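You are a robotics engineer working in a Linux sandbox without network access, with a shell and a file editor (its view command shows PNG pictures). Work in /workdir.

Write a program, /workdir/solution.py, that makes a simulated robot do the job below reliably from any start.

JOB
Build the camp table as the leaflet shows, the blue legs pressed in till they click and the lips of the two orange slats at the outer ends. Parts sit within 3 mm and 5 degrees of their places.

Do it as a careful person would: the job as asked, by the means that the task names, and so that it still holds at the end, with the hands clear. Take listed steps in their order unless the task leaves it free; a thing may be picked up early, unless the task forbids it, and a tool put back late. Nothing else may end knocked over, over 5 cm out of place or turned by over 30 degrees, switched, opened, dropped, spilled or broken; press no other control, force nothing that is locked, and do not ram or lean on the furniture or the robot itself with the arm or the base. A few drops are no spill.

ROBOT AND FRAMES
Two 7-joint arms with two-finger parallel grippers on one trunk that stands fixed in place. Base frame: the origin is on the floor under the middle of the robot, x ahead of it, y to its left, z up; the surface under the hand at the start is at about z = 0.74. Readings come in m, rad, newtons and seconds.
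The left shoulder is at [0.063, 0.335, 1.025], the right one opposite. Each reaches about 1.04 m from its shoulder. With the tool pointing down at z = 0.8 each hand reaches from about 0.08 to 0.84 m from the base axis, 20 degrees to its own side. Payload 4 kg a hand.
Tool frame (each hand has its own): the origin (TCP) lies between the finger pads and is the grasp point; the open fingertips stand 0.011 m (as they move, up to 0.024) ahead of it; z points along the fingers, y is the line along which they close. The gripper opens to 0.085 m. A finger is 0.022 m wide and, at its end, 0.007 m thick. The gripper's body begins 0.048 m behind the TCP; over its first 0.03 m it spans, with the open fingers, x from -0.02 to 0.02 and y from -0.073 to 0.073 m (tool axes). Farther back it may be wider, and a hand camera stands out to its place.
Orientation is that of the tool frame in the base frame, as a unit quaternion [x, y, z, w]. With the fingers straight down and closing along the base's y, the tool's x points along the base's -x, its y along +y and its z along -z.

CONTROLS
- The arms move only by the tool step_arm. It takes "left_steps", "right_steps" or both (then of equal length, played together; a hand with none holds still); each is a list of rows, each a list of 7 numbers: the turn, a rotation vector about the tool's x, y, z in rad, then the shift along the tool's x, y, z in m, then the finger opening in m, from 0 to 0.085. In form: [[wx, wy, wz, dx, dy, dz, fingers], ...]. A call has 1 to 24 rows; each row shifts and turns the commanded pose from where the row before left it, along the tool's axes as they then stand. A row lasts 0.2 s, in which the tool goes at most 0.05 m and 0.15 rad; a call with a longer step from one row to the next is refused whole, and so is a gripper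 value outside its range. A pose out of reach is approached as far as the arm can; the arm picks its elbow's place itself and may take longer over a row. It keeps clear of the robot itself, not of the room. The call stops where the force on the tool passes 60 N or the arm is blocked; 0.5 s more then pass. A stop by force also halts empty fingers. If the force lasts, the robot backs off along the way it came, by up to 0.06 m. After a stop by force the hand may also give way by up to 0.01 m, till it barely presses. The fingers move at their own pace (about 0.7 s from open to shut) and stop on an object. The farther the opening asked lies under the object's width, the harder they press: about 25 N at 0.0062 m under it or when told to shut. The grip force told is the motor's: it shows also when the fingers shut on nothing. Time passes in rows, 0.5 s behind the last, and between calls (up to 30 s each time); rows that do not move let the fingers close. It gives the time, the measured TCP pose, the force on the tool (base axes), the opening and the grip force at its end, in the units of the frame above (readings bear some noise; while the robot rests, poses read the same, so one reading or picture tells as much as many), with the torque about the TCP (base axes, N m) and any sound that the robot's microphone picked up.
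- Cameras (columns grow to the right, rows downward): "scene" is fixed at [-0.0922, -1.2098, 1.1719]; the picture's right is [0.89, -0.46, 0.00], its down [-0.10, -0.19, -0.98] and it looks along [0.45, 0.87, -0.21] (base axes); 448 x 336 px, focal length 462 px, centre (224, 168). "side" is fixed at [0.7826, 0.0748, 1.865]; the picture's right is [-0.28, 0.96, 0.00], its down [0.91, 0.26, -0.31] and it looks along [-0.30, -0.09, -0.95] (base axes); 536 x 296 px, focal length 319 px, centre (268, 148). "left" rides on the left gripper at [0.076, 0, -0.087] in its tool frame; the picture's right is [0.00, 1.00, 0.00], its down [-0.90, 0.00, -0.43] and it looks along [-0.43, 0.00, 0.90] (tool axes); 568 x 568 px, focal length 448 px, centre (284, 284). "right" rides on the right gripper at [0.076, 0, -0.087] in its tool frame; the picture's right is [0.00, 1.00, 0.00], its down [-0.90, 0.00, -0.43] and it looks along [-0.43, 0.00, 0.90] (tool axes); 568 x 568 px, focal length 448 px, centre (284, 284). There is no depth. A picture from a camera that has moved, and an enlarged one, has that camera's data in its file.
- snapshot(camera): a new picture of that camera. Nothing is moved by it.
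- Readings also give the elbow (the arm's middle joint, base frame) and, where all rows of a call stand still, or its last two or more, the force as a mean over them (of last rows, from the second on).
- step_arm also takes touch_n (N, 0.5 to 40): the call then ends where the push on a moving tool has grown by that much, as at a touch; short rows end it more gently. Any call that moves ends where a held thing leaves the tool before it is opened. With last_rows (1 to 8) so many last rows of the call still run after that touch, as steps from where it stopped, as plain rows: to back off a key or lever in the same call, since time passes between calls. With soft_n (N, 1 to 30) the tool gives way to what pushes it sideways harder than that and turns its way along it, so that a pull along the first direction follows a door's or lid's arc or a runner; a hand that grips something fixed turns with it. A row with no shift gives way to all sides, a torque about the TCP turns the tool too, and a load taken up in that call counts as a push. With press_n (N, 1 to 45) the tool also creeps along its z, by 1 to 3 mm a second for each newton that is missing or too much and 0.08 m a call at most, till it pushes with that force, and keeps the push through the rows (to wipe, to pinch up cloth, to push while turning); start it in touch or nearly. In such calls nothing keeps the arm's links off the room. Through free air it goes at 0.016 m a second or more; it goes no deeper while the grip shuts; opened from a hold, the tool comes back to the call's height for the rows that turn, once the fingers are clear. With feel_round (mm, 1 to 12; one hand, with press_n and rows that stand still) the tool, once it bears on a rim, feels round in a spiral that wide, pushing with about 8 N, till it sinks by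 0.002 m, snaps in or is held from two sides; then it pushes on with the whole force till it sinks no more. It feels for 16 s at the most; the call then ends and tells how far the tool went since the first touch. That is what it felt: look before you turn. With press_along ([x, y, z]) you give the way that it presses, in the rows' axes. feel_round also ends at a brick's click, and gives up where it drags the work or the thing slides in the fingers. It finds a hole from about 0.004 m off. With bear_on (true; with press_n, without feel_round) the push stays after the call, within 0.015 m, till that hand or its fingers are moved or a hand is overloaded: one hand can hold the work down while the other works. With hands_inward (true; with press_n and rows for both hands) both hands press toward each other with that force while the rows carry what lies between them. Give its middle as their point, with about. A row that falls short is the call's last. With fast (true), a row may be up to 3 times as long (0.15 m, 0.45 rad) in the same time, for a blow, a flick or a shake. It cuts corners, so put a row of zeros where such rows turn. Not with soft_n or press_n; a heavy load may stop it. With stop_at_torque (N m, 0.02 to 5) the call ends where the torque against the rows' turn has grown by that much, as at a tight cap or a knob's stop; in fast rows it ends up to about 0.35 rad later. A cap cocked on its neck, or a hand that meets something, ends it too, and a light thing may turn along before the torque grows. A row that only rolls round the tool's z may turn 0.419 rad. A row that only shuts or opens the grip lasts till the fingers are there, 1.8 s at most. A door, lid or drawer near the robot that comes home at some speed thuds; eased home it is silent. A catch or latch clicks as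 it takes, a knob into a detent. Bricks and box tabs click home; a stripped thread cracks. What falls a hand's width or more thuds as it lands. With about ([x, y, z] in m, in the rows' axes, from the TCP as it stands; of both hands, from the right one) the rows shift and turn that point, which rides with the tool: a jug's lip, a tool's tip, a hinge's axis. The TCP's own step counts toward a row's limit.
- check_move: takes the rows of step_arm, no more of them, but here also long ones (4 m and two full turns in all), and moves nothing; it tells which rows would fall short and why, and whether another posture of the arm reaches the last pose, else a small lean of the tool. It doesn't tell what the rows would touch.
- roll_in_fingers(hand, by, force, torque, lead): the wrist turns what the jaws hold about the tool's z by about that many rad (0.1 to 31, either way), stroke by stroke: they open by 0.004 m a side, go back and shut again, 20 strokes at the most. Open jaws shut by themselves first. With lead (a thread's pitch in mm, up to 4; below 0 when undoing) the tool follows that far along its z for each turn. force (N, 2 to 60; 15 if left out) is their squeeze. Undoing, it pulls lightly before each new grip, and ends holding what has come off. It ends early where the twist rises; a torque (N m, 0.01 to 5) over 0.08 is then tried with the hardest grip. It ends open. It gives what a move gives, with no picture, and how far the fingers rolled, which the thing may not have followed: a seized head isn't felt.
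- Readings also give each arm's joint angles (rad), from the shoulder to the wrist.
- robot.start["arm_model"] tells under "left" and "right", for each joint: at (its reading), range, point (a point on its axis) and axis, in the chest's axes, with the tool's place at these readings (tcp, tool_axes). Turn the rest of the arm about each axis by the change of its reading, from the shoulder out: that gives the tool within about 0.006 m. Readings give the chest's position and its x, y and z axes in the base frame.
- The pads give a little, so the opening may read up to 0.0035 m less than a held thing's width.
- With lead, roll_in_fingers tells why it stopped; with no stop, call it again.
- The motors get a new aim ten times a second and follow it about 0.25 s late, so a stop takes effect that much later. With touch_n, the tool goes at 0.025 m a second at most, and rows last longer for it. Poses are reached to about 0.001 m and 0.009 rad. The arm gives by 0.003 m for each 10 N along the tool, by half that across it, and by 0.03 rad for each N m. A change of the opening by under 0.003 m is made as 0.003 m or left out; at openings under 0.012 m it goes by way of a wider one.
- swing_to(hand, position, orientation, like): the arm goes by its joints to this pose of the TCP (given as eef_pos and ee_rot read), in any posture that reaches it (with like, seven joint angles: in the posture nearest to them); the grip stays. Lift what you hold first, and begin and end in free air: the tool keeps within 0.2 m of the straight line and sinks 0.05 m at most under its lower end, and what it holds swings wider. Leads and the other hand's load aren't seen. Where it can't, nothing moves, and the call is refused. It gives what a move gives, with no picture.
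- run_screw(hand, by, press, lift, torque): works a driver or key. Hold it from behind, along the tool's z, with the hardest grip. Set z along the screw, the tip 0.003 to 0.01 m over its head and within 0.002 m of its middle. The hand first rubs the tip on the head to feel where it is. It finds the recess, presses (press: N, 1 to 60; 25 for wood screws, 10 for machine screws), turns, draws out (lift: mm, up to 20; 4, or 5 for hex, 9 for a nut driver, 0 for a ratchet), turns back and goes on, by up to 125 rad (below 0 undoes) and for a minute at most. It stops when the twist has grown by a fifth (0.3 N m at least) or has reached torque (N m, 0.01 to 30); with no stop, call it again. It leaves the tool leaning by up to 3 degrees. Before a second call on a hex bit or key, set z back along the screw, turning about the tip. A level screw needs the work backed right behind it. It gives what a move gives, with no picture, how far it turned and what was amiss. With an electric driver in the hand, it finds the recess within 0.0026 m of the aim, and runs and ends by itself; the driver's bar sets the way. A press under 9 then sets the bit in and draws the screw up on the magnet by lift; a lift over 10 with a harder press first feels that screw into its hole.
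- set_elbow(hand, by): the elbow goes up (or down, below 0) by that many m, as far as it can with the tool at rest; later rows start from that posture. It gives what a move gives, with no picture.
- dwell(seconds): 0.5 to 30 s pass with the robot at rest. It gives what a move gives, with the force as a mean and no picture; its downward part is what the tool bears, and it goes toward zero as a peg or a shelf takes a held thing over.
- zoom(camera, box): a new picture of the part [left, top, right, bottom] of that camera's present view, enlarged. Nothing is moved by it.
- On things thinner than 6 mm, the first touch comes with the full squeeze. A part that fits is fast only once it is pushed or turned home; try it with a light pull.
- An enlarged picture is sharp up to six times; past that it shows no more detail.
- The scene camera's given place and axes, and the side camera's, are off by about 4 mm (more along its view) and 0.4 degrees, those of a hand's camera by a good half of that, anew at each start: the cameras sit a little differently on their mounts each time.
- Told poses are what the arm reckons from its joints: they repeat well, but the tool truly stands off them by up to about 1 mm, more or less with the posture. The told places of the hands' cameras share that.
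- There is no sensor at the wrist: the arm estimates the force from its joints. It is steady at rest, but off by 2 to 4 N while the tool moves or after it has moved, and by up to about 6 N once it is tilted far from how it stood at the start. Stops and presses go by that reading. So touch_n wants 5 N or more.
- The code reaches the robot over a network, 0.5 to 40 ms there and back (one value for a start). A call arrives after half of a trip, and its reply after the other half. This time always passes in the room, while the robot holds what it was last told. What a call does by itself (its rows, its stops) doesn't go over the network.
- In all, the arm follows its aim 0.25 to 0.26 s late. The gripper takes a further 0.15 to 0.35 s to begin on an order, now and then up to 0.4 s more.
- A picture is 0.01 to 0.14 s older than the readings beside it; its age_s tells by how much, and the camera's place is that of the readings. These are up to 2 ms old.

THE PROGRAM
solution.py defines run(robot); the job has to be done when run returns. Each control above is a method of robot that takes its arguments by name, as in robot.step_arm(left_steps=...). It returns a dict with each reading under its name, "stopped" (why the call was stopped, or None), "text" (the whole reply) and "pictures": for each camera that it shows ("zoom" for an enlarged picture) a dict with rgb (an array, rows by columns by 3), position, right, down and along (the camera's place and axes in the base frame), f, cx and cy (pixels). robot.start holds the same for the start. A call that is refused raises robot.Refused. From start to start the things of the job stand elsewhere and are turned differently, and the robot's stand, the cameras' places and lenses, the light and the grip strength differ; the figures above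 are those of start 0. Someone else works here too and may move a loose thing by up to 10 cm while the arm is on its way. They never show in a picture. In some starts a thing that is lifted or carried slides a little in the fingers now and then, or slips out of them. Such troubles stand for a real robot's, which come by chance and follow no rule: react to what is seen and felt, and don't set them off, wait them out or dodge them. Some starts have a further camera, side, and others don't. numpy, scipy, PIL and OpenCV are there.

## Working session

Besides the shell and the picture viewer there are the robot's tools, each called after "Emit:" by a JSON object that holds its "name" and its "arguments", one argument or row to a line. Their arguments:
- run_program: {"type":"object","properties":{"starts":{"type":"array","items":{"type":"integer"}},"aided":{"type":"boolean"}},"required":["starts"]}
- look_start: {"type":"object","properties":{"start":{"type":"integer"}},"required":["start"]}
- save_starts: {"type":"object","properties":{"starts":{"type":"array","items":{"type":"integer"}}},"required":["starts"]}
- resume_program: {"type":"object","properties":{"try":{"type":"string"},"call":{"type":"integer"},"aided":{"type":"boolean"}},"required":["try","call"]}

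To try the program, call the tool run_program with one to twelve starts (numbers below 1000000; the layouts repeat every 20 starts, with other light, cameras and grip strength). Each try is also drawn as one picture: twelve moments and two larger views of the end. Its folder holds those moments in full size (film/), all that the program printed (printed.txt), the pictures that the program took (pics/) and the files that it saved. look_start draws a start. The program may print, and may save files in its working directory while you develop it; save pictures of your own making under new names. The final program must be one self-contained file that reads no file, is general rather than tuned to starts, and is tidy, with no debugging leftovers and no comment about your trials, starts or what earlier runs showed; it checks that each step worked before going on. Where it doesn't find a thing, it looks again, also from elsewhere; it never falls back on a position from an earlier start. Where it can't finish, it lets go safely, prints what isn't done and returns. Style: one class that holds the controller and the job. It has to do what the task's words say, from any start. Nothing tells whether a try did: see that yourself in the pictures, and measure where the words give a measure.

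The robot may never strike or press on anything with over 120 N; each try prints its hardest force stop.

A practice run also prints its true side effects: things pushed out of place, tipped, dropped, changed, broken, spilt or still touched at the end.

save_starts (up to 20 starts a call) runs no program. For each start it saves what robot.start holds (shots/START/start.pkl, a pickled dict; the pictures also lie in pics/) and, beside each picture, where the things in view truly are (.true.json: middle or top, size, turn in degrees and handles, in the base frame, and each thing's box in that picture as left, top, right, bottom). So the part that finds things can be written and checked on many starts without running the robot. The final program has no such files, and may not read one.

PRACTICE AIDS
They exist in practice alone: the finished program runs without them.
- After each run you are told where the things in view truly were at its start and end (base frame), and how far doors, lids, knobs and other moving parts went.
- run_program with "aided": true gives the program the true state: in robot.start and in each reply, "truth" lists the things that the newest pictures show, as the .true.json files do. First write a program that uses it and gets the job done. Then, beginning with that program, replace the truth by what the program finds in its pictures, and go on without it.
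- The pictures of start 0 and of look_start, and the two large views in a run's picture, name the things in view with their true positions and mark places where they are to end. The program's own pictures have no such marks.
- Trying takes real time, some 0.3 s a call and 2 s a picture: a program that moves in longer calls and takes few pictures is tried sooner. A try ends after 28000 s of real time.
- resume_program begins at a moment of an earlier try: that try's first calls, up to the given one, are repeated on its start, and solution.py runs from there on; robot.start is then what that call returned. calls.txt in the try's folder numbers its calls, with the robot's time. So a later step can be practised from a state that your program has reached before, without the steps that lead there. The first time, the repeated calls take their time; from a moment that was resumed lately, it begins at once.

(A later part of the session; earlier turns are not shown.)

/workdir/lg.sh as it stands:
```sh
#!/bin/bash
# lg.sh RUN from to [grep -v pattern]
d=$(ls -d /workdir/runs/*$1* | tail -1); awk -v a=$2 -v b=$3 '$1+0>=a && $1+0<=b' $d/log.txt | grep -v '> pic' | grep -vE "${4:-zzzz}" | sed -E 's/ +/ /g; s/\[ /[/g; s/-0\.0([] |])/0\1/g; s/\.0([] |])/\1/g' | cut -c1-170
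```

```bash
cd /workdir; ./lg.sh 024_start121 520 2000 'sfit|weight| > ' | grep -vE 'fit (bamboo|orange) v[12] ' | cut -c1-130 | head -220
```

```text
 520 take_stock 4 items 
 520 fit spine+10 v4 [538.8 17.2 767.5|0 0 90.1] d [-0.3 -0.1 0. ] 0.1 n7564 s0.43 
 520 find_parts 4 items 
 520 check_built 4 items 
 520 fit bamboo v4 [538.9 59.2 863.8|-0.1 0 0.3] d [0.1 0.1 0.3] 0.1 n716 s0.71 
 520 fit bamboo v4 [538.7 17.2 863.9|-0.3 0 0.3] d [-0.1 0. 0.4] 0.3 n415 s0.84 
 520 check_loose 4 items 
 520 fit orange v4 [561.5 -310.7 769.3|0.9 0.1 179.6] d [0. 0. 0.] 0 n0 s0.00 BAD
 520 fit orange v4 [565.1 207.5 768.9|0 0.1 179.6] d [-0.1 -0. -0. ] 0.5 n968 s0.67 
 520 fit bamboo v4 [562 -242.7 769.3|-0.3 -0.1 -0.4] d [0. 0. 0.] 0 n0 s0.00 BAD
 520 fit bamboo v4 [566.3 411.7 768.7|0 0.2 -0.1] d [0. 0.7 -0.3] 0.2 n140 s0.78 
 520 fit bamboo v4 [541.5 124.7 869.9|19.4 0.2 0.4] d [0. 0. -0.] 0.1 n738 s0.67 
 520 check_loose = False
 520 orange[561.5 -310.7 769.3|0.9 0.1 179.6] orange[565.1 207.5 768.9|0 0.1 179.6] bamboo[562 -242.7 769.3|-0.3 -0.1 -0.4] bamboo
 520 mat [603.6 6.6 755.5|0 0 -0.4] ['[814.3 29.8 740|0 0 5.3]']
 520 finish_started 
 520 fill (bamboo,2) t=538 clock=656
 520 take left bamboo[541.5 124.7 869.9|19.4 0.2 0.4] way[0 0 21.5|180 0 0]46 
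 529 take = True
 530 insert left (bamboo,2) [0 0 0|0 0 0] 
 530 line_up left (bamboo,2) [0 0 0|0 0 0] [0. 0. 18.] 
 533 fit spine+10 v1 [538.9 17.2 767.5|0 0 90.2] d [0.1 0.1 0. ] 0.1 n277 s0.61 
 533 fit rail v1 [468 16.8 848.5|0 0 90.1] d [-0.4 0.2 0. ] 0.1 n19 s0.47 BAD
 533 fit rail v1 [608.8 17.7 848.5|0 0 90.4] d [-0.1 -0. -0. ] 0 n121 s0.54 
 537 fit spine+10 v2 [539 17.3 767.5|0 0 90.3] d [0.1 0. 0. ] 0 n520 s0.57 
 537 fit rail v2 [468.2 17.2 848.5|0 0 90] d [-0.3 0.5 0. ] 0.2 n31 s0.50 
 537 fit rail v2 [608.8 17.9 848.5|0 0 90.4] d [-0.1 0.2 0. ] 0 n241 s0.50 
 540 fit spine+10 v2 [539 17.3 767.5|0 0 90.3] d [0. 0. 0.] 0 n517 s0.57 
 540 fit rail v2 [468.2 17.5 848.5|0 0 90] d [-0.1 0.2 0. ] 0 n31 s0.49 
 540 fit rail v2 [608.8 17.9 848.5|0 0 90.4] d [0. -0.1 0. ] 0 n239 s0.48 
 540 feed left [-0. -0. -1000.] 0.0102 0 
 542 feed = True
 544 let_go left 
 546 press_home left bamboo[538.3 101.7 863.5|0 0 0.2] (bamboo,2) 
 549 bear_down left 10 
 551 bear_down = False
 553 confirm left bamboo[538.3 101.7 863.5|0 0 0.2] (bamboo,2) 
 559 fit spine+10 v2 [539.4 17 767.5|0 0 90.2] d [0.4 -0.3 -0. ] 0 n2647 s0.53 
 559 fit rail v2 [468.9 16.7 848.5|0 0 90] d [0.3 -0.5 -0. ] 0.1 n504 s0.58 
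 559 fit rail v2 [609.3 17.4 848.5|0 0 90.3] d [-0. -0.1 -0. ] 0 n351 s0.58 
 559 fill (bamboo,-1) t=573 clock=703
 560 take right bamboo[562 -242.7 769.3|-0.3 -0.1 -0.4] way[0 0 21.5|180 0 0]58 
 569 take = True
 570 insert right (bamboo,-1) [0 0 0|0 0 180] 
 570 line_up right (bamboo,-1) [0 0 0|0 0 180] [0. 0. 18.] 
 573 fit spine+11 v1 [538.9 17.3 767.5|0 0 90.2] d [-0.5 0.3 0. ] 0 n760 s0.49 
 573 fit rail v1 [468.2 16.9 848.5|0 0 89.9] d [-0.2 -0.2 0. ] 0.1 n14 s0.44 BAD
 573 fit rail v1 [608.7 17.5 848.5|0 0 90.4] d [-0. -0.2 0. ] 0.1 n184 s0.53 
 577 fit spine+11 v2 [538.9 17.4 767.5|0 0 90.2] d [0. 0.1 0. ] 0 n1389 s0.46 
 577 fit rail v2 [468.2 17 848.5|0 0 89.8] d [-0.2 -0.2 0. ] 0.1 n14 s0.42 BAD
 577 fit rail v2 [608.8 17.3 848.5|0 0 90.3] d [0.1 -0.2 0. ] 0 n298 s0.55 
 577 feed right [-0. -0. -1000.] 0.0102 0 
 579 feed = True
 581 let_go right 
 583 press_home right bamboo[538.7 -24.8 863.5|0 0 0.1] (bamboo,-1) 
 586 bear_down right 10 
 589 bear_down = False
 591 confirm right bamboo[538.7 -24.8 863.5|0 0 0.1] (bamboo,-1) 
 597 fit spine+11 v2 [539.1 17.2 767.5|0 0 90.2] d [0.2 -0.2 0. ] 0 n2960 s0.63 
 597 fit rail v2 [468.6 16.9 848.5|0 0 90] d [-0. -0.1 -0. ] 0 n479 s0.70 
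 597 fit rail v2 [609.1 17.4 848.5|0 0 90.3] d [0. 0.3 0. ] 0 n459 s0.69 
 597 fill (bamboo,-2) t=601 clock=744
 598 take left bamboo[566.2 411 769|0 0.1 -0.2] way[0 0 21.5|180 0 0]58 
 607 take = True
 608 insert left (bamboo,-2) [0 0 0|0 0 180] 
 608 line_up left (bamboo,-2) [0 0 0|0 0 180] [0. 0. 18.] 
 608 DROP bamboo row 4 of 16
 612 SETBACK the bamboo left the left hand
 612 withdraw 
 614 review 
 638 take_stock 8 items 
 638 fit spine+12 v8 [539 17.3 767.5|0 0 90.1] d [-0.1 0.1 0. ] 0.1 n7615 s0.58 
 638 find_parts 8 items 
 638 check_built 8 items 
 638 fit bamboo v8 [539.4 -24.1 864|-0.3 0 -179.8] d [-0. 0.2 0.4] 0.3 n646 s0.78 
 638 fit bamboo v8 [539.2 101.7 863.9|0.4 0 0.3] d [0.3 0.2 0.4] 0.4 n639 s0.79 
 638 fit bamboo v8 [539 59.2 863.6|-0.4 0 0.3] d [0.1 -0.1 0. ] 0.4 n651 s0.80 
 638 fit bamboo v8 [538.9 17.1 863.6|-0.5 0 0.3] d [-0.1 -0.1 0.1] 0.5 n773 s0.78 
 638 check_loose 8 items 
 638 fit orange v8 [561.5 -311.1 769.4|0.9 0.2 179.6] d [-0. -0.4 0. ] 0.1 n11 s0.75 BAD
 638 fit orange v8 [565 207.1 769.8|0.9 0 179.7] d [-0.1 -0.4 0.9] 0.8 n1705 s0.65 
 638 fit bamboo v8 [563.4 345.5 769.1|-0.1 -0.1 -0.4] d [-0. -0. -0.] 0.1 n795 s0.72 
 638 check_loose = False
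 638 orange[561.5 -310.7 769.3|0.9 0.1 179.6] orange[565 207.1 769.8|0.9 0 179.7] bamboo[563.4 345.5 769.1|-0.1 -0.1 -0.4] missing
 638 mat [603.6 6.6 755.5|0 0 -0.4] ['[814.3 29.8 740|0 0 5.3]']
 638 finish_started 
 638 fill (bamboo,-2) t=651 clock=794
 638 take left bamboo[563.4 345.5 769.1|-0.1 -0.1 -0.4] way[0 0 21.5|180 0 0]58 
 647 take = True
 648 insert left (bamboo,-2) [0 0 0|0 0 180] 
 648 line_up left (bamboo,-2) [0 0 0|0 0 180] [0. 0. 18.] 
 651 fit spine+12 v1 [538.8 17.5 767.5|0 0 90.3] d [-0.2 0.2 -0. ] 0.1 n214 s0.72 
 651 fit rail v1 [468.3 17.1 848.5|0 0 90.1] d [0. 0. 0.] 0 n0 s0.00 BAD
 651 fit rail v1 [608.7 18 848.5|0 0 90.4] d [-0.1 0.1 0. ] 0 n107 s0.53 
 655 fit spine+12 v2 [538.9 17.4 767.5|0 0 90.2] d [0.2 -0. -0. ] 0.1 n447 s0.68 
 655 fit rail v2 [468.7 17.1 848.5|0 0 90.1] d [0.3 -0. -0. ] 0.1 n10 s0.53 BAD
 655 fit rail v2 [608.7 17.8 848.5|0 0 90.4] d [-0.1 -0. 0. ] 0 n217 s0.54 
 655 feed left [-0. -0. -1000.] 0.0102 0 
 657 feed = True
 659 let_go left 
 661 press_home left bamboo[538.9 -66.5 863.5|0 0 0.3] (bamboo,-2) 
 664 bear_down left 10 
 667 bear_down = False
 669 confirm left bamboo[538.9 -66.5 863.5|0 0 0.3] (bamboo,-2) 
 675 fit spine+12 v2 [539 17.3 767.5|0 0 90.2] d [0.1 -0.2 -0. ] 0 n1907 s0.66 
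 675 fit rail v2 [468.8 17 848.5|0 0 90] d [0.3 0.1 -0. ] 0 n293 s0.66 
 675 fit rail v2 [608.9 17.8 848.5|0 0 90.4] d [0. 0.1 -0. ] 0 n277 s0.68 
 675 fill (orange,3) t=687 clock=846
 675 take left orange[565 207.1 769.8|0.9 0 179.7] way[0 0 21.5|180 0 180]58 
 684 take = True
 685 insert left (orange,3) [0 0 0|0 0 0] 
 685 line_up left (orange,3) [0 0 0|0 0 0] [0. 0. 18.] 
 685 DROP orange row 9 of 29
 689 SETBACK the orange left the left hand
 689 withdraw 
 691 review 
 715 take_stock 8 items 
 715 fit spine+13 v8 [539.3 17 767.5|0 0 90] d [0.3 -0.2 -0. ] 0.2 n8597 s0.61 
 715 find_parts 8 items 
 715 check_built 8 items 
 715 fit bamboo v8 [539.2 -66.7 863.8|0.1 0 -179.9] d [-0. 0.1 0.3] 0.1 n501 s0.85 
 715 fit bamboo v8 [539.7 -24.4 863.8|-0.1 0 -179.8] d [0. 0.2 0.2] 0.2 n917 s0.79 
 715 fit bamboo v8 [539.3 101 863.5|0.2 0 -0.1] d [0. -0.3 -0.1] 0.4 n868 s0.82 
 715 fit bamboo v8 [539.3 59 863.4|-0.4 0 0.3] d [0. -0. -0.1] 0.4 n1029 s0.79 
 715 fit bamboo v8 [539.2 17 863.4|-0.2 0 0.3] d [-0.1 0. -0.1] 0.2 n1168 s0.77 
 715 check_loose 8 items 
 715 fit orange v8 [561.5 -310.7 769.3|0.9 0.1 179.6] d [0. 0. 0.] 0 n0 s0.00 BAD
 715 fit orange v8 [515.1 193.3 769.2|-0.3 5.6 164.6] d [-0.7 -0.5 2.4] 2.7 n2006 s0.55 
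 715 check_loose = False
 715 orange[561.5 -310.7 769.3|0.9 0.1 179.6] orange[515.1 193.3 769.2|-0.3 5.6 164.6] missing []
 715 mat [603.6 6.6 755.5|0 0 -0.4] ['[814.3 29.8 740|0 0 5.3]']
 715 finish_started 
 715 fill (orange,3) t=817 clock=893
 715 take left orange[515.1 193.3 769.2|-0.3 5.6 164.6] way[-3.1 0 22.3|180 12 180]58 
 724 take = True
 725 insert left (orange,3) [0 0 0|0 0 0] 
 725 line_up left (orange,3) [0 0 0|0 0 0] [0. 0. 18.] 
 730 fit spine+13 v1 [548 9 767.5|0 0 85.6] d [8.7 -8. 0. ] 4.5 n206 s0.21 BAD
 730 fit spine+13 v1 [556.3 8.1 767.5|0 0 85.3] d [17. -8.9 0. ] 4.8 n216 s0.26 BAD
 730 SETBACK the frame is no longer where it was
 730 withdraw 
 732 lay_aside left 
 732 set_down left [693 165 761.5|0 0 119.6] 
 733 set_elbow [0.08, 0.46, -0.5, 1.61, 0.4, 0.96, 2.42] left [245. 320.9 1402.1]
 739 let_go left 
 741 review 
 765 take_stock 8 items 
 765 fit spine+13 v8 [539.3 13.7 767.5|0 0 89] d [-0. -3.3 0. ] 1 n7822 s0.30 BAD
 765 fit spine+13 v8 [539.3 13.7 767.5|0 0 89] d [-0. -3.4 0. ] 1 n7820 s0.30 BAD
 765 find_parts 8 items 
 765 check_built 8 items 
 765 fit bamboo v8 [538.3 -70.3 866.1|-2.6 1 178.3] d [-1. -3.5 2.6] 3.3 n609 s0.73 
 765 fit bamboo v8 [539 -28.9 867.6|-3.9 1.6 178.4] d [-0.7 -4.3 4.1] 4.5 n887 s0.75 
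 765 fit bamboo v8 [540.6 97 872.6|4.8 -5.3 -1.8] d [1.3 -4.2 9.1] 7.4 n817 s0.79 
 765 fit bamboo v8 [539.7 54.8 870.8|3.9 -4 -1.6] d [0.4 -4.2 7.2] 5.8 n926 s0.78 
 765 fit bamboo v8 [539 13 869.1|4.3 -2.8 -1.6] d [-0.3 -4. 5.5] 5.4 n997 s0.82 
 765 check_loose 8 items 
 765 fit orange v8 [561.5 -314.2 769.7|0.8 0.2 178.7] d [0. -3.5 0.4] 0.9 n25 s0.51 
 765 fit bamboo v8 [539.7 54.8 870.7|4 -4 -1.6] d [0.4 -4.2 7.2] 5.9 n927 s0.78 
 765 fit bamboo v8 [539 13 869|4.5 -2.8 -1.6] d [-0.3 -4. 5.5] 5.5 n997 s0.82 
 765 fit bamboo v8 [540.6 97 872.6|5 -5.3 -1.8] d [1.3 -4.2 9.1] 7.5 n798 s0.81 
 765 fit orange v8 [691.7 165.1 761.4|-0.5 0.1 119.9] d [-1.1 -0.8 -0.3] 0.8 n2027 s0.65 
 765 check_loose = True
 765 find_parts 8 items 
 765 orange[561.5 -310.7 769.3|0.9 0.1 179.6] bamboo[539.7 54.8 870.7|4 -4 -1.6] bamboo[539 13 869|4.5 -2.8 -1.6] bamboo[540.6 97 
 765 mat [603.6 6.6 755.5|0 0 -0.4] ['[814.3 29.8 740|0 0 5.3]']
 765 finish_started 
 765 press_home left bamboo[539 13 869|4.5 -2.8 -1.6] (bamboo,0) 
 768 bear_down left 10 
 771 bear_down = False
 773 confirm left bamboo[539 13 869|4.5 -2.8 -1.6] (bamboo,0) 
 779 fit spine+10 v2 [539.7 13.7 767.5|0 0 89.3] d [0.4 -3.3 -0. ] 0.7 n1594 s0.37 
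 779 fit rail v2 [469.6 15.1 848.5|0 0 89.3] d [0.2 0.5 -0. ] 0.2 n421 s0.53 
 779 fit rail v2 [610.3 12.2 848.5|0 0 89] d [0.8 -0.9 0. ] 0.5 n261 s0.26 BAD
 779 SETBACK the bamboo does not sit in its place
 779 withdraw 
 779 review 
 823 follow_up 14 items 
 823 find_parts 14 items 20 
 823 take_stock 14 items 
 823 fit spine+10 v14 [539.6 13.5 767.5|0 0 89.1] d [-0.1 -0.2 0. ] 0.2 n8659 s0.35 
 823 find_parts 14 items 
 823 check_built 14 items 
 823 fit bamboo v14 [538.3 -70.6 865.6|-0.8 1.2 178.2] d [0.2 -0.3 2.1] 1.6 n1188 s0.75 
 823 fit bamboo v14 [538.9 -29.3 867.2|-2.1 1.3 178.3] d [-0.4 -1.3 3.7] 2.6 n1240 s0.75 
 823 check_loose 14 items 
 823 fit orange v14 [561.6 -310.6 769.9|1 0 179.7] d [0. 0.1 0.6] 0.2 n1786 s0.65 
 823 fit bamboo v14 [539.7 54.5 870.8|4.2 -4 -1.7] d [0. -0.3 0. ] 0.2 n1313 s0.78 
 823 fit bamboo v14 [539 12.8 868.9|4.9 -2.8 -1.6] d [-0.1 -0.2 -0.3] 0.3 n1247 s0.76 
 823 fit bamboo v14 [540.7 96.7 872.6|5.2 -5.3 -1.9] d [0. -0.3 0. ] 0.2 n1199 s0.74 
 823 fit orange v14 [691.7 165 761.3|-0.8 -0.1 120] d [-0. -0.1 -0.1] 0.4 n1925 s0.58 
 823 check_loose = False
 823 orange[561.6 -310.6 769.9|1 0 179.7] bamboo[539.7 54.5 870.8|4.2 -4 -1.7] bamboo[539 12.8 868.9|4.9 -2.8 -1.6] bamboo[540.7 9
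 823 mat [603.6 6.6 755.5|0 0 -0.4] ['[814.3 29.8 740|0 0 5.3]']
 823 finish_started 
 823 press_home left bamboo[539.7 54.5 870.8|4.2 -4 -1.7] (bamboo,1) 
 826 bear_down left 10 
 828 bear_down = False
 830 confirm left bamboo[539.7 54.5 870.8|4.2 -4 -1.7] (bamboo,1) 
 836 fit spine+10 v2 [539.9 13.1 767.5|0 0 89.2] d [0.3 -0.4 0. ] 0.1 n1098 s0.36 
 836 fit rail v2 [469.6 14.6 848.5|0 0 89.2] d [-0.2 0. -0. ] 0 n280 s0.57 
 836 fit rail v2 [610.4 13.8 848.5|0 0 88.8] d [0.7 1.4 0. ] 0.6 n249 s0.20 BAD
 836 SETBACK the bamboo does not sit in its place
 836 withdraw 
 836 review 
 880 follow_up 14 items 
 880 find_parts 14 items 20 
 880 take_stock 14 items 
 880 fit spine+10 v14 [539.6 13.4 767.5|0 0 89.1] d [-0.3 0.3 0. ] 0.1 n8664 s0.34 
 880 find_parts 14 items 
 880 check_built 14 items 
 880 fit bamboo v14 [538.3 -70.8 865.6|-0.3 1 178.1] d [0.1 -0.4 2.1] 1.4 n1142 s0.73 
 880 fit bamboo v14 [538.8 -29.2 867.4|-4.6 1.4 178.3] d [-0.4 -1. 3.8] 4.8 n1075 s0.78 
 880 check_loose 14 items 
 880 fit orange v14 [561.6 -310.5 769.7|1 -0.1 179.7] d [0.1 0.1 -0.2] 0.1 n1701 s0.66 
 880 fit bamboo v14 [540 54.4 870.9|4.3 -4 -1.7] d [-0.1 0. 0.4] 0.3 n1427 s0.75 
 880 fit bamboo v14 [539.1 12.6 869.2|4.6 -2.7 -1.6] d [0.1 -0.2 0.2] 0.4 n1135 s0.82 
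 880 fit bamboo v14 [540.8 96.4 872.6|4.1 -5.2 -1.9] d [0.2 -0.3 -0. ] 1.1 n1419 s0.69 
 880 fit orange v14 [691.6 165.1 761|-1.1 -0.2 120.1] d [-0. 0.1 -0.2] 0.3 n2037 s0.59 
 880 check_loose = False
```

```bash
cd /workdir; cat src/d1_moving.py src/d5_handling.py
```

```text
class Setback(Exception):
    """Something is not as expected, so the scene has to be looked over again."""


class TableBuilder:
    """The controller of both arms, and the job."""

    KIT = {"orange": 2, "bamboo": 5, "leg": 4, "rail": 2, "spine": 1, "skid": 2}
    AREA = (0.15, 1.05, -0.72, 0.72)
    LOOKOUTS = [(0.38, -0.24), (0.64, -0.24), (0.64, -0.48), (0.50, -0.40), (0.38, -0.48),
                (0.38, 0.24), (0.38, 0.0), (0.64, 0.0), (0.64, 0.24), (0.51, 0.46)]
    FURTHER_LOOKOUTS = [(0.50, -0.12), (0.74, -0.36), (0.44, -0.32), (0.50, -0.60),
                        (0.50, 0.12), (0.74, 0.12), (0.72, 0.40), (0.36, 0.48)]
    PATIENCE = 7     # setbacks in a row before it gives up

    def __init__(self, robot):
        self.robot = robot
        self.reading = robot.start
        chest = np.array(robot.start["chest position"])
        self.shoulder = {"left": chest + (0.063, 0.335, 0), "right": chest + (0.063, -0.335, 0)}
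        self.aim = {hand: self.tool(hand) for hand in HANDS}
        self.opening = dict.fromkeys(HANDS, 0.085)
        self.held = dict.fromkeys(HANDS)
        self.busy = "left"
        self.told_mount, self.mount, self.cast = {}, {}, {}
        self.table, self.mat, self.site = 0.74, None, None
        self.parts, self.fixtures, self.decoys = [], [], []
        self.slots = dict.fromkeys(
            [SPINE, *SKIDS] + [("leg", (side, end)) for side in (1, -1) for end in (1, -1)] + RAILS
            + [("bamboo", peg) for peg in (0, 1, 2, -1, -2)] + [("orange", 3), ("orange", -3)])

    # ------------------------------------------------------------ moving

    def tool(self, hand):
        pose = shift(*self.reading[hand + "_eef_pos"])
        pose[:3, :3] = Rotation.from_quat(self.reading[hand + "_ee_rot"]).as_matrix()
        return pose

    def force(self, hand):
        return np.array(self.reading[hand + "_contact_force"])

    def is_at(self, hand, goal):
        return distance(self.tool(hand), goal) < 0.003 and angle_between(self.tool(hand), goal) < 0.025

    def play(self, paths, **guard):
        """Leads the hands along equally long lists of poses; tells if nothing stopped them."""
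        self.busy = next(iter(paths))
        for start in range(0, len(paths[self.busy]), 24):
            rows, aims = {hand + "_steps": [] for hand in paths}, dict(self.aim)
            for hand, path in paths.items():
                for pose in path[start:start + 24]:
                    step, aims[hand] = inverse(aims[hand]) @ pose, pose
                    row = np.r_[Rotation.from_matrix(step[:3, :3]).as_rotvec(), step[:3, 3], self.opening[hand]]
                    rows[hand + "_steps"].append(row.tolist())
            self.reading = self.robot.step_arm(**rows, **guard)
            stopped = self.reading["stopped"]
            cut_short = stopped or "out of reach" in self.reading["text"]
            self.aim = {h: self.tool(h) if cut_short and h in paths else aims[h] for h in HANDS}
            if "left the tool" in str(stopped):
                self.settle(1.0)
            self.check_holds()
            if cut_short:
                return not stopped
        return True

    def settle(self, seconds=0.5):
        self.reading = self.robot.dwell(seconds=seconds)
        self.check_holds()

    def check_holds(self):
        """Keeps the held parts' poses up to date, and notices when one has slipped."""
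        for hand, part in self.held.items():
            if not part:
                continue
            part.pose, opening = self.tool(hand) @ part.grip, self.reading[hand + "_opening"]
            if part.kind == "leg" and PIN_WIDTH - 0.002 < opening < part.width - 0.0025:
                pinched = apply(inverse(part.grip), 0.018 * UP)[2]
                part.width, part.grip = PIN_WIDTH, part.grip @ shift(z=pinched - PIN_AT)
                raise Setback("the leg has slid down to its pin")
            if opening < part.width - 0.005:
                self.held = {h: None if p is part else p for h, p in self.held.items()}
                self.opening[hand] = part.width + 0.01
                self.forget(part)
                raise Setback(f"the {part.kind} left the {hand} hand")

    def move(self, hand, goal, step=0.045, **guard):
        return self.play({hand: between(self.shoulder[hand], self.aim[hand], goal, step)}, **guard)

    def follow(self, hand, path):
        """A move through free air, which has to arrive."""
        goal = path[-1]
        for _ in range(3):
            if not self.play({hand: path}):
                break
            if not self.is_at(hand, goal):
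                self.settle()
            if self.is_at(hand, goal):
                return
            if np.linalg.norm(self.force(hand)) > 12:
                break
            self.aim[hand] = self.tool(hand)
            path = between(self.shoulder[hand], self.aim[hand], goal, 0.02)
        raise Setback(f"the {hand} hand did not get through")

    def glide(self, hand, goal, step=0.045):
        self.follow(hand, between(self.shoulder[hand], self.aim[hand], goal, step))

    def back_off(self, hand, length, step=0.045):
        """Draws the hand back along its fingers."""
        self.glide(hand, within_reach(self.shoulder[hand], self.aim[hand] @ shift(z=-length)), step)

    def set_fingers(self, hand, opening):
        self.opening[hand] = float(np.clip(opening, 0, 0.085))
        self.play({hand: [self.aim[hand]]})

    def poke(self, hand, tool, drop):
        """Shuts the fingers that far over a pose and feels down to it; tells if they got there."""
        self.opening[hand] = 0.0
        self.travel(hand, moved(tool, drop * UP))
        self.set_fingers(hand, 0.0)
        self.move(hand, tool, drop / 3, touch_n=8)
        return distance(self.tool(hand), tool) < 0.004

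    def relax(self, hand, direction):
        """Takes back the part of the command that only presses along the direction."""
        lag = (self.tool(hand) - self.aim[hand])[:3, 3] @ direction
        self.move(hand, moved(self.aim[hand], lag * direction), 0.01)

    def bear_down(self, hand, newtons, until_click=False):
        """Presses straight down in small steps; tells if a click was heard."""
        clicked = self.heard_click()
        for _ in range(16):
            missing = newtons - self.force(hand)[2]
            if missing < 1.5 or (clicked and until_click):
                break
            moving = self.move(hand, moved(self.aim[hand], -np.clip(missing / 2, 2, 4) * MM * UP))
            clicked |= self.heard_click()
            if not moving:
                break
        return clicked

    def heard_click(self):
        return any(word in str(self.reading.get("heard")) for word in ("snap", "click"))

    def swing(self, hand, goal):
        """Goes by the joints to a pose in free air, ending elbow up; tells if that could be done."""
        side = np.sign(self.shoulder[hand][1])
        bearing = np.arctan2(*(wrist(goal) - self.shoulder[hand])[1::-1])
        like = [-side * bearing, 0.3, 0, 1.5, 0, 1.3, -side * wrap(heading(goal) - bearing)]
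        try:
            self.reading = self.robot.swing_to(
                hand=hand, position=goal[:3, 3].tolist(), like=np.array(like).tolist(),
                orientation=Rotation.from_matrix(goal[:3, :3]).as_quat().tolist())
        except self.robot.Refused:
            return False
        self.aim[hand] = goal if self.is_at(hand, goal) else self.tool(hand)
        self.check_holds()
        return True

    def mend_posture(self, hand):
        """Undoes the shoulder's drift toward its stop, and the elbow's drift to the side."""
        shoulder, joints = self.shoulder[hand], self.reading[hand + "_joint angles"]
        if abs(joints[0]) > 2.4 or abs(joints[2]) > (2.2 if self.held[hand] else 1.4):
            rise = max(0.0, self.table + 0.33 - self.aim[hand][2, 3])
            self.move(hand, within_reach(shoulder, moved(self.aim[hand], rise * UP)))
            if self.aim[hand][2, 3] > self.table + 0.28:
                self.swing(hand, self.aim[hand])
        out = unit(wrist(self.tool(hand)) - shoulder)
        elbow = self.reading[hand + "_elbow"] - shoulder
        if unit(elbow - (elbow @ out) * out) @ unit(UP - out[2] * out) < np.cos(35 * DEG):
            with suppress(self.robot.Refused):
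                self.reading = self.robot.set_elbow(hand=hand, by=0.3)
            if not self.is_at(hand, self.aim[hand]):
                self.aim[hand] = self.tool(hand)
            self.check_holds()

    def unwind(self, hand):
        """Swings the arm into the posture that all other moves start from."""
        for x, z in ((0.42, 1.10), (0.48, 1.05), (0.38, 1.15)):
            if self.swing(hand, pointing_down((x, self.shoulder[hand][1], z), 0)):
                return

    # ------------------------------------------------------------ room to move

    def width_mm(self, hand):
        return int(round(self.reading[hand + "_opening"] / MM))

    def obstacles(self, hand):
        """Everything the hand has to keep clear of."""
        other = HANDS[hand == "left"]
        things = [part for part in self.parts if part is not self.held[hand]]
        return things + self.fixtures + [body(hand_shape(self.width_mm(other)), self.aim[other])]

    def hand_points(self, hand):
        """The hand and its load, in the tool's frame."""
        part = self.held[hand]
        if part:
            return np.vstack([hand_shape(self.width_mm(hand)).skin, apply(part.grip, part.shape.skin)])
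        return hand_shape(max(self.width_mm(hand), round(self.opening[hand] / MM))).skin

    def route(self, hand, goal):
        """Poses over the hand and over the goal, as low as leaves a clear way between them."""
        shoulder, start = self.shoulder[hand], self.aim[hand]
        points, things = self.hand_points(hand), self.obstacles(hand)
        near = min(clearance(apply(pose, points), things, 0.008) for pose in (start, goal)) - 0.001
        wide = min(0.018, near + 0.2 * np.hypot(*(goal - start)[:2, 3]) + 0.03 * angle_between(start, goal))
        routes = []
        heights = np.arange(min(start[2, 3], goal[2, 3], 1.12), 1.13, 0.02)
        for height, back in itertools.product(heights, (0, 0.08)):
            vias = [within_reach(shoulder, moved(pose, (-np.clip(x - 0.6, 0, back), 0, max(0, height - z))))
                    for pose in (start, goal) for x, _, z in [pose[:3, 3]]]
            across = between(shoulder, *vias, 0.02, 0.1)
            upright = between(shoulder, start, vias[0], 0.02) + between(shoulder, vias[1], goal, 0.02)
            margin = min(clearance(apply(pose, points), things) - need
                         for poses, need in ((across, wide), (upright, near)) for pose in poses)
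            if margin >= 0:
                return vias
            routes.append((margin, vias))
        return max(routes, key=first)[1]

    def travel(self, hand, goal):
        """Takes the hand to a pose in free air, over whatever stands in between."""
        self.mend_posture(hand)
        shoulder, (raised, above) = self.shoulder[hand], self.route(hand, goal)
        path = between(shoulder, raised, above, 0.04)
        if distance(self.aim[hand], raised) > MM:
            path = between(shoulder, self.aim[hand], raised, 0.04) + [raised] + path
        self.follow(hand, path)
        if distance(above, goal) > 0:
            self.glide(hand, goal, 0.03)

    def park(self, hand):
        side = np.sign(self.shoulder[hand][1])
        rest = pointing_down((0.36, side * 0.52, 1.02), side * 0.3)
        if distance(self.aim[hand], rest) > 0.02:
            self.travel(hand, rest)
            self.mend_posture(hand)

    def make_way_for(self, hand):
        self.park(HANDS[hand == "left"])

    def withdraw(self):
        """Raises both hands off whatever they touch."""
        for hand in sorted(HANDS, key=lambda h: h == self.busy):
            self.aim[hand] = self.tool(hand)
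            if self.aim[hand][2, 3] < self.table + 0.26:
                self.set_fingers(hand, self.opening[hand])
                self.move(hand, within_reach(self.shoulder[hand], moved(self.aim[hand], 0.04 * UP)), 0.015)

    # ------------------------------------------------------------ handling

    def loaded_hand(self):
        return next((hand for hand in HANDS if self.held[hand]), None)

    def lose(self, part, why, decoy=False):
        """Gives up on a part's supposed place, so that it is searched for; not there again, if a decoy."""
        if not among(part, self.held.values()):
            self.forget(part)
            self.decoys += [part] * decoy
        raise Setback(why)

    def take(self, hand, part, way):
        """Looks at the part from two heights and closes the fingers on it, if the grasp still suits."""
        self.opening[hand] = way.opening
        views, planned = [], part.pose
        for back, doubts in zip((0.14, 0.075) if stands(part) else (0.11, 0.04), ((3, 9), (1.2, 4))):
            pose = within_reach(self.shoulder[hand], part.pose @ way.approach @ shift(z=-back))
            (self.glide if views else self.travel)(hand, pose)
            views.append(self.look(hand))
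            result = self.measure_loose(part, views[-1:], *doubts)
            if not result.good:
                self.lose(part, f"the {part.kind} is no longer where it was", decoy=True)
            part.pose = result.poses[0]
        both = self.measure_loose(part, views, 1.2)
        if result.share < 0.4 and not both.good:
            self.lose(part, f"the {part.kind} is not clearly seen", decoy=True)
        if both.share > 0.7 * result.share:
            part.pose = both.poses[0]
        if not self.loaded_hand():
            shifted = np.linalg.norm(skin_of(part) - apply(planned, part.shape.skin), axis=1).max() > 0.004
            if self.lies_otherwise(part, views) or (shifted and self.suits(part, way) == np.inf):
                self.back_off(hand, 0.03)
                return False
        tool = part.pose @ way.approach
        self.glide(hand, tool @ shift(z=0.008 - back), 0.02)
        self.move(hand, tool, 0.01, touch_n=10)
        if distance(self.tool(hand), tool) > 0.003:
            self.back_off(hand, 0.02, 0.01)
            raise Setback(f"the {hand} hand met something on its way to the {part.kind}")
        self.set_fingers(hand, 0)
        if abs(self.reading[hand + "_opening"] - way.width) > 0.003:
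            self.set_fingers(hand, way.opening)
            self.lose(part, f"the {hand} hand missed the {part.kind}")
        if not self.loaded_hand():
            part.origin = part.pose
        part.grip, part.width, part.pressed = inverse(way.tool), way.width, False
        self.held[hand] = part
        return True

    def lies_otherwise(self, part, views):
        """Tells if the part is turned another way than thought, and corrects its pose then."""
        pose, results = part.pose, []
        for rival in [np.eye(4), *RIVALS[part.kind]] if part.kind in RIVALS else ():
            part.pose = pose @ rival
            results.append(self.measure_loose(part, views, 3))
        better = [r for r in results if r.good and r.evidence > 1.1 * results[0].evidence]
        part.pose = max(better, key=lambda r: r.evidence).poses[0] if better else pose
        if part.kind == "skid":
            self.turn_right_side_up(part, views)
        if misfit(part.kind, part.pose, pose)[1] < 0.5:
            part.pose = pose
        return part.pose is not pose

    def pick_up(self, plan):
        self.make_way_for(plan.hand)
        if self.take(plan.hand, plan.part, plan.way):
            self.glide(plan.hand, moved(self.aim[plan.hand], 0.03 * UP), 0.015)

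    def let_go(self, hand, spare=0.010):
        """Opens the fingers a little and draws them off the part."""
        part, self.held[hand] = self.held[hand], None
        self.set_fingers(hand, max(part.width, self.reading[hand + "_opening"]) + spare)
        self.back_off(hand, 0.075 if stands(part) else 0.04, 0.025)

    def set_down(self, hand, pose):
        """Lays the held part down at that pose."""
        part = self.held[hand]
        self.travel(hand, moved(pose, 0.03 * UP) @ inverse(part.grip))
        if not self.succeeds(lambda: self.look(hand)) and not self.held[hand]:
            raise Setback(f"the {part.kind} was not laid down")
        tool = pose @ inverse(part.grip)
        self.glide(hand, moved(tool, 0.02 * UP))
        self.move(hand, tool, 0.01, touch_n=10)
        self.let_go(hand)
        if distance(part.pose, pose) > 0.005:
            raise Setback(f"the {part.kind} met something on its way down")

    def lay_aside(self, hand, then=None):
        """Lays the held part where there is room, if possible so that it can go on to a goal."""
        part = self.held[hand]
        if stands(new_part(part.kind, part.origin)):
            return self.set_down(hand, part.origin)
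        ways = ways_to_lie("leg") if part.kind == "leg" else [np.eye(4), *QUARTER_ROLLS]
        way = min(ways, key=lambda w: (w @ inverse(part.grip))[2, 2])
        handy = [pose for pose in self.spare_places(part, way) for tool in [pose @ inverse(part.grip)]
                 if self.strain_at(hand, tool) + self.crowding(part, tool, part.width + 0.01) < np.inf]
        if not handy and self.strain_at(hand, part.origin @ inverse(part.grip)) == np.inf:
            raise Setback(f"there is no room to lay the {part.kind} down")
        handy = handy or [part.origin]
        costs = []
        for part.pose in handy if then is not None else ():
            plan = self.plan(part, [then])
            costs.append(plan.cost if plan else np.inf)
        self.check_holds()
        self.set_down(hand, handy[np.argmin(costs or [0])])

    def shove(self, part):
        """Pushes a hemmed-in part to where the fingers fit round it."""
        plan = self.plan_shove(part)
        if not plan:
            self.lose(part, f"the {part.kind} can't be taken where it lies")
        hand = plan.hand
        self.make_way_for(hand)
        if self.poke(hand, plan.start, 0.03):
            self.move(hand, plan.end, 0.005, touch_n=15)
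            pushed = (self.tool(hand) - plan.start)[:3, 3] * (1, 1, 0)
            part.pose = moved(part.pose, pushed - 0.005 * unit(pushed))
            self.move(hand, moved(self.aim[hand], -0.005 * unit(pushed)))
        self.glide(hand, moved(self.aim[hand], 0.03 * UP))
        self.take_stock(self.look_round(part.pose))

    def shift_aside(self, part, then=None):
        """Moves a loose part to a spare place, or at least to where it can be taken."""
        way = ways_to_lie("leg")[0] if part.kind == "leg" else turn("x", side_toward(part.pose[2]) * np.pi / 2)
        plan = self.plan_any([part], self.spare_places(part, way))
        if not plan:
            return self.shove(part)
        self.pick_up(plan)
        if self.held[plan.hand]:
            self.lay_aside(plan.hand, then)

    def hand_over(self, plan):
        giver, part = plan.giver, self.held[plan.giver]
        for move in (self.travel, self.glide):
            move(giver, plan.meeting @ inverse(part.grip))
            self.look(giver)
        self.take(plan.taker, part, plan.way)
        self.let_go(giver, 0.02)
        self.back_off(giver, 0.08)
        self.park(giver)

    def regrasp(self, hand, goal):
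        """Passes on or lays down a part that is held in a way that does not get it to the goal."""
        part = self.held[hand]
        way = grasp(inverse(part.grip), part.width, 0)
        handover = wrong_side(part.kind, -way.tool[:3, 2]) and self.plan_handover(part, hand, way)
        if handover:
            self.hand_over(handover)
        else:
            self.lay_aside(hand, goal)

    def reach_for(self, kind, goal):
        """Picks up the part of that kind that is most in the way, else the handiest."""
        parts = sorted(self.loose(kind), key=lambda part: distance(part.pose, goal))
        if not parts:
            raise Setback(f"no loose {kind} is found")
        parts = list(filter(self.in_the_way, parts)) or parts
        if kind in SLATS:
            parts = [max(parts, key=lambda slat: slat.pose[2, 3] > self.mat.pose[2, 3] + 0.019)]
        plan = self.plan_any(parts, [goal])
        if not plan and wrong_side(kind, parts[0].pose[2]):
            plan = self.plan_turning(parts[0])
        if plan:
            self.pick_up(plan)
        else:
            self.shift_aside(parts[0], goal)

    def fetch(self, kind, goal):
        """Gets a part of that kind into a hand that can bring it to the goal."""
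        for _ in range(10):
            hand = self.loaded_hand()
            if not hand:
                self.reach_for(kind, goal)
            elif self.held[hand].kind != kind:
                self.lay_aside(hand)
            elif (same := self.best_turn(hand, goal)) is None:
                self.regrasp(hand, goal)
            else:
                return hand, same
        raise Setback(f"the {kind} could not be got into a hand")
```

```bash
cd /workdir; ./lg.sh 024_start121 715 730 'sfit|weight' | cut -c1-130 | tail -32; ./lg.sh 024_start103 0 3000 | grep -E 'SETBACK|DROP|END|SHORT|REFUSED|fill|take (left|right)' | cut -c1-130 | tail -50
```

```text
 715 fit bamboo v8 [539.2 17 863.4|-0.2 0 0.3] d [-0.1 0. -0.1] 0.2 n1168 s0.77 
 715 check_loose 8 items 
 715 fit orange v8 [561.5 -310.7 769.3|0.9 0.1 179.6] d [0. 0. 0.] 0 n0 s0.00 BAD
 715 fit orange v8 [515.1 193.3 769.2|-0.3 5.6 164.6] d [-0.7 -0.5 2.4] 2.7 n2006 s0.55 
 715 check_loose = False
 715 orange[561.5 -310.7 769.3|0.9 0.1 179.6] orange[515.1 193.3 769.2|-0.3 5.6 164.6] missing []
 715 mat [603.6 6.6 755.5|0 0 -0.4] ['[814.3 29.8 740|0 0 5.3]']
 715 finish_started 
 715 fill (orange,3) t=817 clock=893
 715 take left orange[515.1 193.3 769.2|-0.3 5.6 164.6] way[-3.1 0 22.3|180 12 180]58 
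 716 > l 7 [530.5 200.1 901.2|175.4 6.2 -16.5] F [1.1 -0.8 -0.1] w 58.4 q7 -0.17 
 718 fit orange v1 [515 193.6 769.4|-1.6 6 164.7] d [-0. 0.3 0.3] 1.4 n315 s0.71 
 719 > l 2 [520.4 195.3 831.2|176.7 6 -15.9] F [1.2 -0.5 0.2] w 58.4 q7 -0.25 
 721 fit orange v1 [515 194 769.4|-0.9 5.9 164.7] d [-0. 0.4 -0. ] 0.8 n229 s0.60 
 721 fit orange v2 [515.1 193.7 769.4|-1.2 5.9 164.7] d [0. -0.2 -0. ] 0.4 n542 s0.62 
 721 fit orange v2 [515.1 193.7 769.4|-1.2 5.9 164.7] d [0. -0. 0.] 0 n542 s0.62 
 721 fit orange v2 [517.2 192.8 774.8|1.4 -8 -15.3] d [2.1 -0.9 5.4] 2.1 n630 s0.40 
 722 > l 1 [519.9 196.5 823.8|176.3 6.2 -16.1] F [0.7 -0.3 -2.1] w 58.4 q7 -0.25 
 723 > l 4 [517.3 195.4 791.8|176.4 6.1 -16] F [0.7 0. -0.6] w 58.4 q7 -0.26 
 724 > l 1 [517.4 195.9 791.4|176.3 6 -16] F [0.9 1.4 0. ] w 38.8 q7 -0.26 
 724 take = True
 725 > l 3 [517 196.2 821.8|176.3 6 -16] F [1.2 -0.6 -2.7] w 38.8 q7 -0.25 
 725 insert left (orange,3) [0 0 0|0 0 0] 
 725 line_up left (orange,3) [0 0 0|0 0 0] [0. 0. 18.] 
 726 > l 24 [531.6 156.3 941.4|-174.8 5.6 -140.3] F [0.5 -0.6 -1.4] w 38.8 q7 1.49 
 727 > l 6 [535.9 143.5 941.5|-179.8 12.4 -179.5] F [0. 0.5 -0.9] w 38.8 q7 1.99 
 728 > l 1 [536.1 143.5 928|180 12.4 179.9] F [0.7 -0.2 -0.7] w 38.8 q7 1.98 
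 730 fit orange v1 [539 143.9 906.5|-2.8 -0.8 -0.3] d [0.2 -0.2 0.8] 2.9 n224 s0.59 
 730 fit spine+13 v1 [548 9 767.5|0 0 85.6] d [8.7 -8. 0. ] 4.5 n206 s0.21 BAD
 730 fit spine+13 v1 [556.3 8.1 767.5|0 0 85.3] d [17. -8.9 0. ] 4.8 n216 s0.26 BAD
 730 SETBACK the frame is no longer where it was
 730 withdraw 
 34 fill (spine,0) t=125 clock=49
 35 take right spine[533.4 44.1 767.6|-0.4 -0.2 35.3] way[0 0 13.6|180 0 0]64 
 58 fill (skid,1) t=146 clock=103
 58 take right skid[829.2 -196.8 761.7|-3.8 5.6 -30.4] way[-40.2 0 16.5|180 -30 0]38 
 91 fill (skid,-1) t=168 clock=140
 92 take left skid[821.7 436 760.3|0.2 6.6 -11.4] way[-46.2 0 17|180 -15 0]38 
 125 fill (leg,(1,1)) t=194 clock=185
 125 take left leg[470.3 -287.5 765.5|0.2 0.1 0] way[0 0 59|180 -12 -30]34 
 161 fill (leg,(1,-1)) t=220 clock=224
 162 take right leg[635.2 -289.8 765.5|0.1 0.2 0] way[0 0 59|180 0 0]34 
 189 fill (leg,(-1,1)) t=240 clock=262
 189 take right leg[525.6 -287.8 765.6|0.4 -0.2 0] way[0 0 59|180 0 0]34 
 218 fill (leg,(-1,-1)) t=259 clock=294
 218 take right leg[580.6 -289.3 765.5|-0.2 -0.2 0] way[0 0 59|180 0 0]34 
 251 fill (rail,-1) t=283 clock=331
 288 take left rail[694 98.8 764.1|0.6 -0.1 -90.7] way[0 0 17.6|180 0 0]38 
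 320 fill (rail,1) t=335 clock=421
 333 take right rail[779.8 35.4 755.6|102.7 -1.5 -89] way[67.2 27.5 0|-90 0 165]38 
 340 SETBACK the rail can't be taken where it lies
 367 fill (rail,1) t=447 clock=498
 381 take left rail[780.2 37.9 749.7|-90.2 0 -88.7] way[-63 -15.6 21.2|0 -75 -90]70 
 397 take right rail[460.6 -1 971.8|-45.1 0.1 -179.6] way[42 0 17.6|180 0 180]38 
 439 fill (bamboo,0) t=515 clock=614
 442 take left bamboo[557.8 -79.8 769.4|0 -0.1 -0.7] way[0 0 21.5|180 0 0]58 
 452 DROP bamboo row 7 of 9
 456 SETBACK the bamboo left the left hand
 471 fill (bamboo,0) t=555 clock=660
 471 take left bamboo[542.4 50 868.7|23.1 0.1 -0.8] way[0 0 21.5|180 0 0]58 
 507 fill (bamboo,1) t=584 clock=702
 507 take left bamboo[562.6 370.5 767.6|-0.4 -0.1 -0.8] way[0 0 21.5|180 0 0]58 
 543 fill (bamboo,2) t=608 clock=738
 543 take left bamboo[563.2 437.4 769.2|-0.4 0.2 -0.7] way[0 0 21.5|180 0 0]58 
 582 fill (bamboo,-1) t=638 clock=776
 583 take right bamboo[556 -148.5 768.4|0 0.1 -0.8] way[0 0 21.5|180 0 0]58 
 619 fill (bamboo,-2) t=673 clock=819
 622 take left bamboo[564.1 505.8 768.9|0.3 0.1 -0.7] way[0 0 21.5|180 0 0]58 
 662 fill (orange,3) t=711 clock=867
 662 take left orange[561.7 302 768.3|0.8 -0.3 179.4] way[0 0 21.5|180 0 180]58 
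 672 DROP orange row 11 of 29
 676 SETBACK the orange left the left hand
 702 fill (orange,3) t=837 clock=915
 702 take left orange[522.4 309.7 769.2|0.7 0.1 136.9] way[23.1 0 22.3|180 12 0]58 
 716 SETBACK the frame is no longer where it was
 765 SETBACK the bamboo does not sit in its place
 822 SETBACK the bamboo does not sit in its place
 882 SETBACK the bamboo does not sit in its place
 883 END t=1022
```

```bash
cd /workdir; ./lg.sh 024_start124 0 3000 | grep -E 'SETBACK|DROP|END|SHORT|REFUSED|fill|take (left|right)|hand_over|right_side|square' | cut -c1-130 | tail -50; echo; ./lg.sh 024_start127 0 3000 | grep -E 'SETBACK|DROP|END|SHORT|REFUSED|fill|take (left|right)|shove' | cut -c1-130 | tail -30
```

```text
 35 fill (spine,0) t=110 clock=51
 36 take right spine[486.3 -141.5 768.8|-1.2 -0.1 20.3] way[0 0 13.6|180 0 0]64 
 59 fill (skid,1) t=131 clock=106
 60 take left skid[722.2 338.2 766.7|-0.4 0.3 -12.3] way[-32 0 16.1|180 0 0]38 
 70 DROP skid row 8 of 11
 74 SETBACK the skid left the left hand
 100 fill (skid,1) t=178 clock=154
 118 take left skid[459.5 95.6 765.9|0.1 -0.1 0] way[-42 0 16.1|180 0 0]38 
 126 take right skid[459.4 94 767.4|-89.3 -1.1 -0.5] way[-42 -15.9 0|-90 0 0]42 
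 136 hand_over plan(over 1 way[32 0 16.1|180 0 0]38) 
 142 take left skid[459.8 1.2 969.4|-44.9 0 -0.1] way[32 0 16.1|180 0 0]38 
 179 fill (skid,-1) t=259 clock=279
 180 take right skid[751.3 -460.9 765.2|5.6 8.2 37] way[-36.2 0 17|180 15 180]38 
 213 fill (leg,(1,1)) t=287 clock=322
 213 take right leg[437.8 -460 765.6|0.2 0.3 0] way[0 0 59|180 0 -30]34 
 275 SETBACK the leg does not go in
 277 fill (leg,(1,1)) t=349 clock=394
 322 SETBACK the leg does not go in
 358 fill (leg,(1,1)) t=435 clock=481
 358 take right leg[437.7 -460.4 765.1|-0.3 0 0] way[0 0 59|180 0 -30]34 
 427 SETBACK the leg does not go in
 493 fill (leg,(1,1)) t=572 clock=637
 493 square_up 
 516 take right leg[599.9 -461.3 765.5|-0.5 0.6 0] way[0 0 59|180 0 0]34 
 590 SETBACK the leg does not go in
 658 fill (leg,(1,1)) t=756 clock=844
 659 take right leg[433.1 -457.4 765.8|0 0.1 -0.3] way[0 0 59|180 0 -30]34 
 721 SETBACK the leg does not go in
 732 END t=843

 570 take left bamboo[419.1 427.8 769.1|-0.3 0 -1.7] way[0 0 21.5|180 0 0]58 
 605 fill (bamboo,-1) t=685 clock=784
 605 take left bamboo[400.4 -226.2 769.6|0.1 -0.1 -1.7] way[0 0 21.5|180 0 0]58 
 617 SETBACK the bamboo left the left hand
 644 fill (bamboo,-1) t=730 clock=828
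 645 take left bamboo[400.9 -226.9 769.6|-0.1 -0.2 -1.3] way[0 0 21.5|180 0 0]58 
 681 fill (bamboo,-2) t=775 clock=887
 681 shove bamboo[247.9 -407 722.5|69.2 -2.1 -89.1] 
 681 SETBACK the bamboo can't be taken where it lies
 693 fill (bamboo,-2) t=858 clock=908
 693 shove bamboo[625.6 -24 742.7|59 0.9 87.9] 
 693 SETBACK the bamboo can't be taken where it lies
 705 fill (bamboo,-2) t=906 clock=945
 705 shove bamboo[260 -38.8 757.2|69.7 -1.8 -89.4] 
 724 take left bamboo[246.3 -36 754.8|69.7 -1.5 -89.5] way[51 23.3 0|-90 0 138]32 
 725 SHORT row 18 (row 18: joint 6 at its end (1 is at the shoulder); short by 0.006 m and 0.07 rad)
 727 SHORT row 1 (row 1: joint 6 at its end (1 is at the shoulder); short by 0.007 m and 0.07 rad)
 729 SHORT row 1 (row 1: joint 6 at its end (1 is at the shoulder); short by 0.007 m and 0.07 rad)
 730 SETBACK the left hand did not get through
 786 fill (bamboo,-2) t=991 clock=1059
 786 take left bamboo[246.7 -38.2 755.9|69.8 -2.1 -89.3] way[51 23.3 0|-90 0 138]32 
 787 SHORT row 18 (row 18: joint 6 at its end (1 is at the shoulder); short by 0.028 m and 0.07 rad)
 789 SHORT row 1 (row 1: joint 6 at its end (1 is at the shoulder); short by 0.013 m and 0.035 rad)
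 791 SHORT row 1 (row 1: joint 6 at its end (1 is at the shoulder); short by 0.018 m and 0.052 rad)
 792 SETBACK the left hand did not get through
 794 SHORT row 1 (row 1: joint 6 at its end (1 is at the shoulder); short by 0.009 m and 0.017 rad)
 851 fill (bamboo,-2) t=1040 clock=1144
 851 shove bamboo[235.4 -43.3 724.9|69.5 -9.8 -86.4] 
 851 SETBACK the bamboo can't be taken where it lies
 852 END t=1055
```

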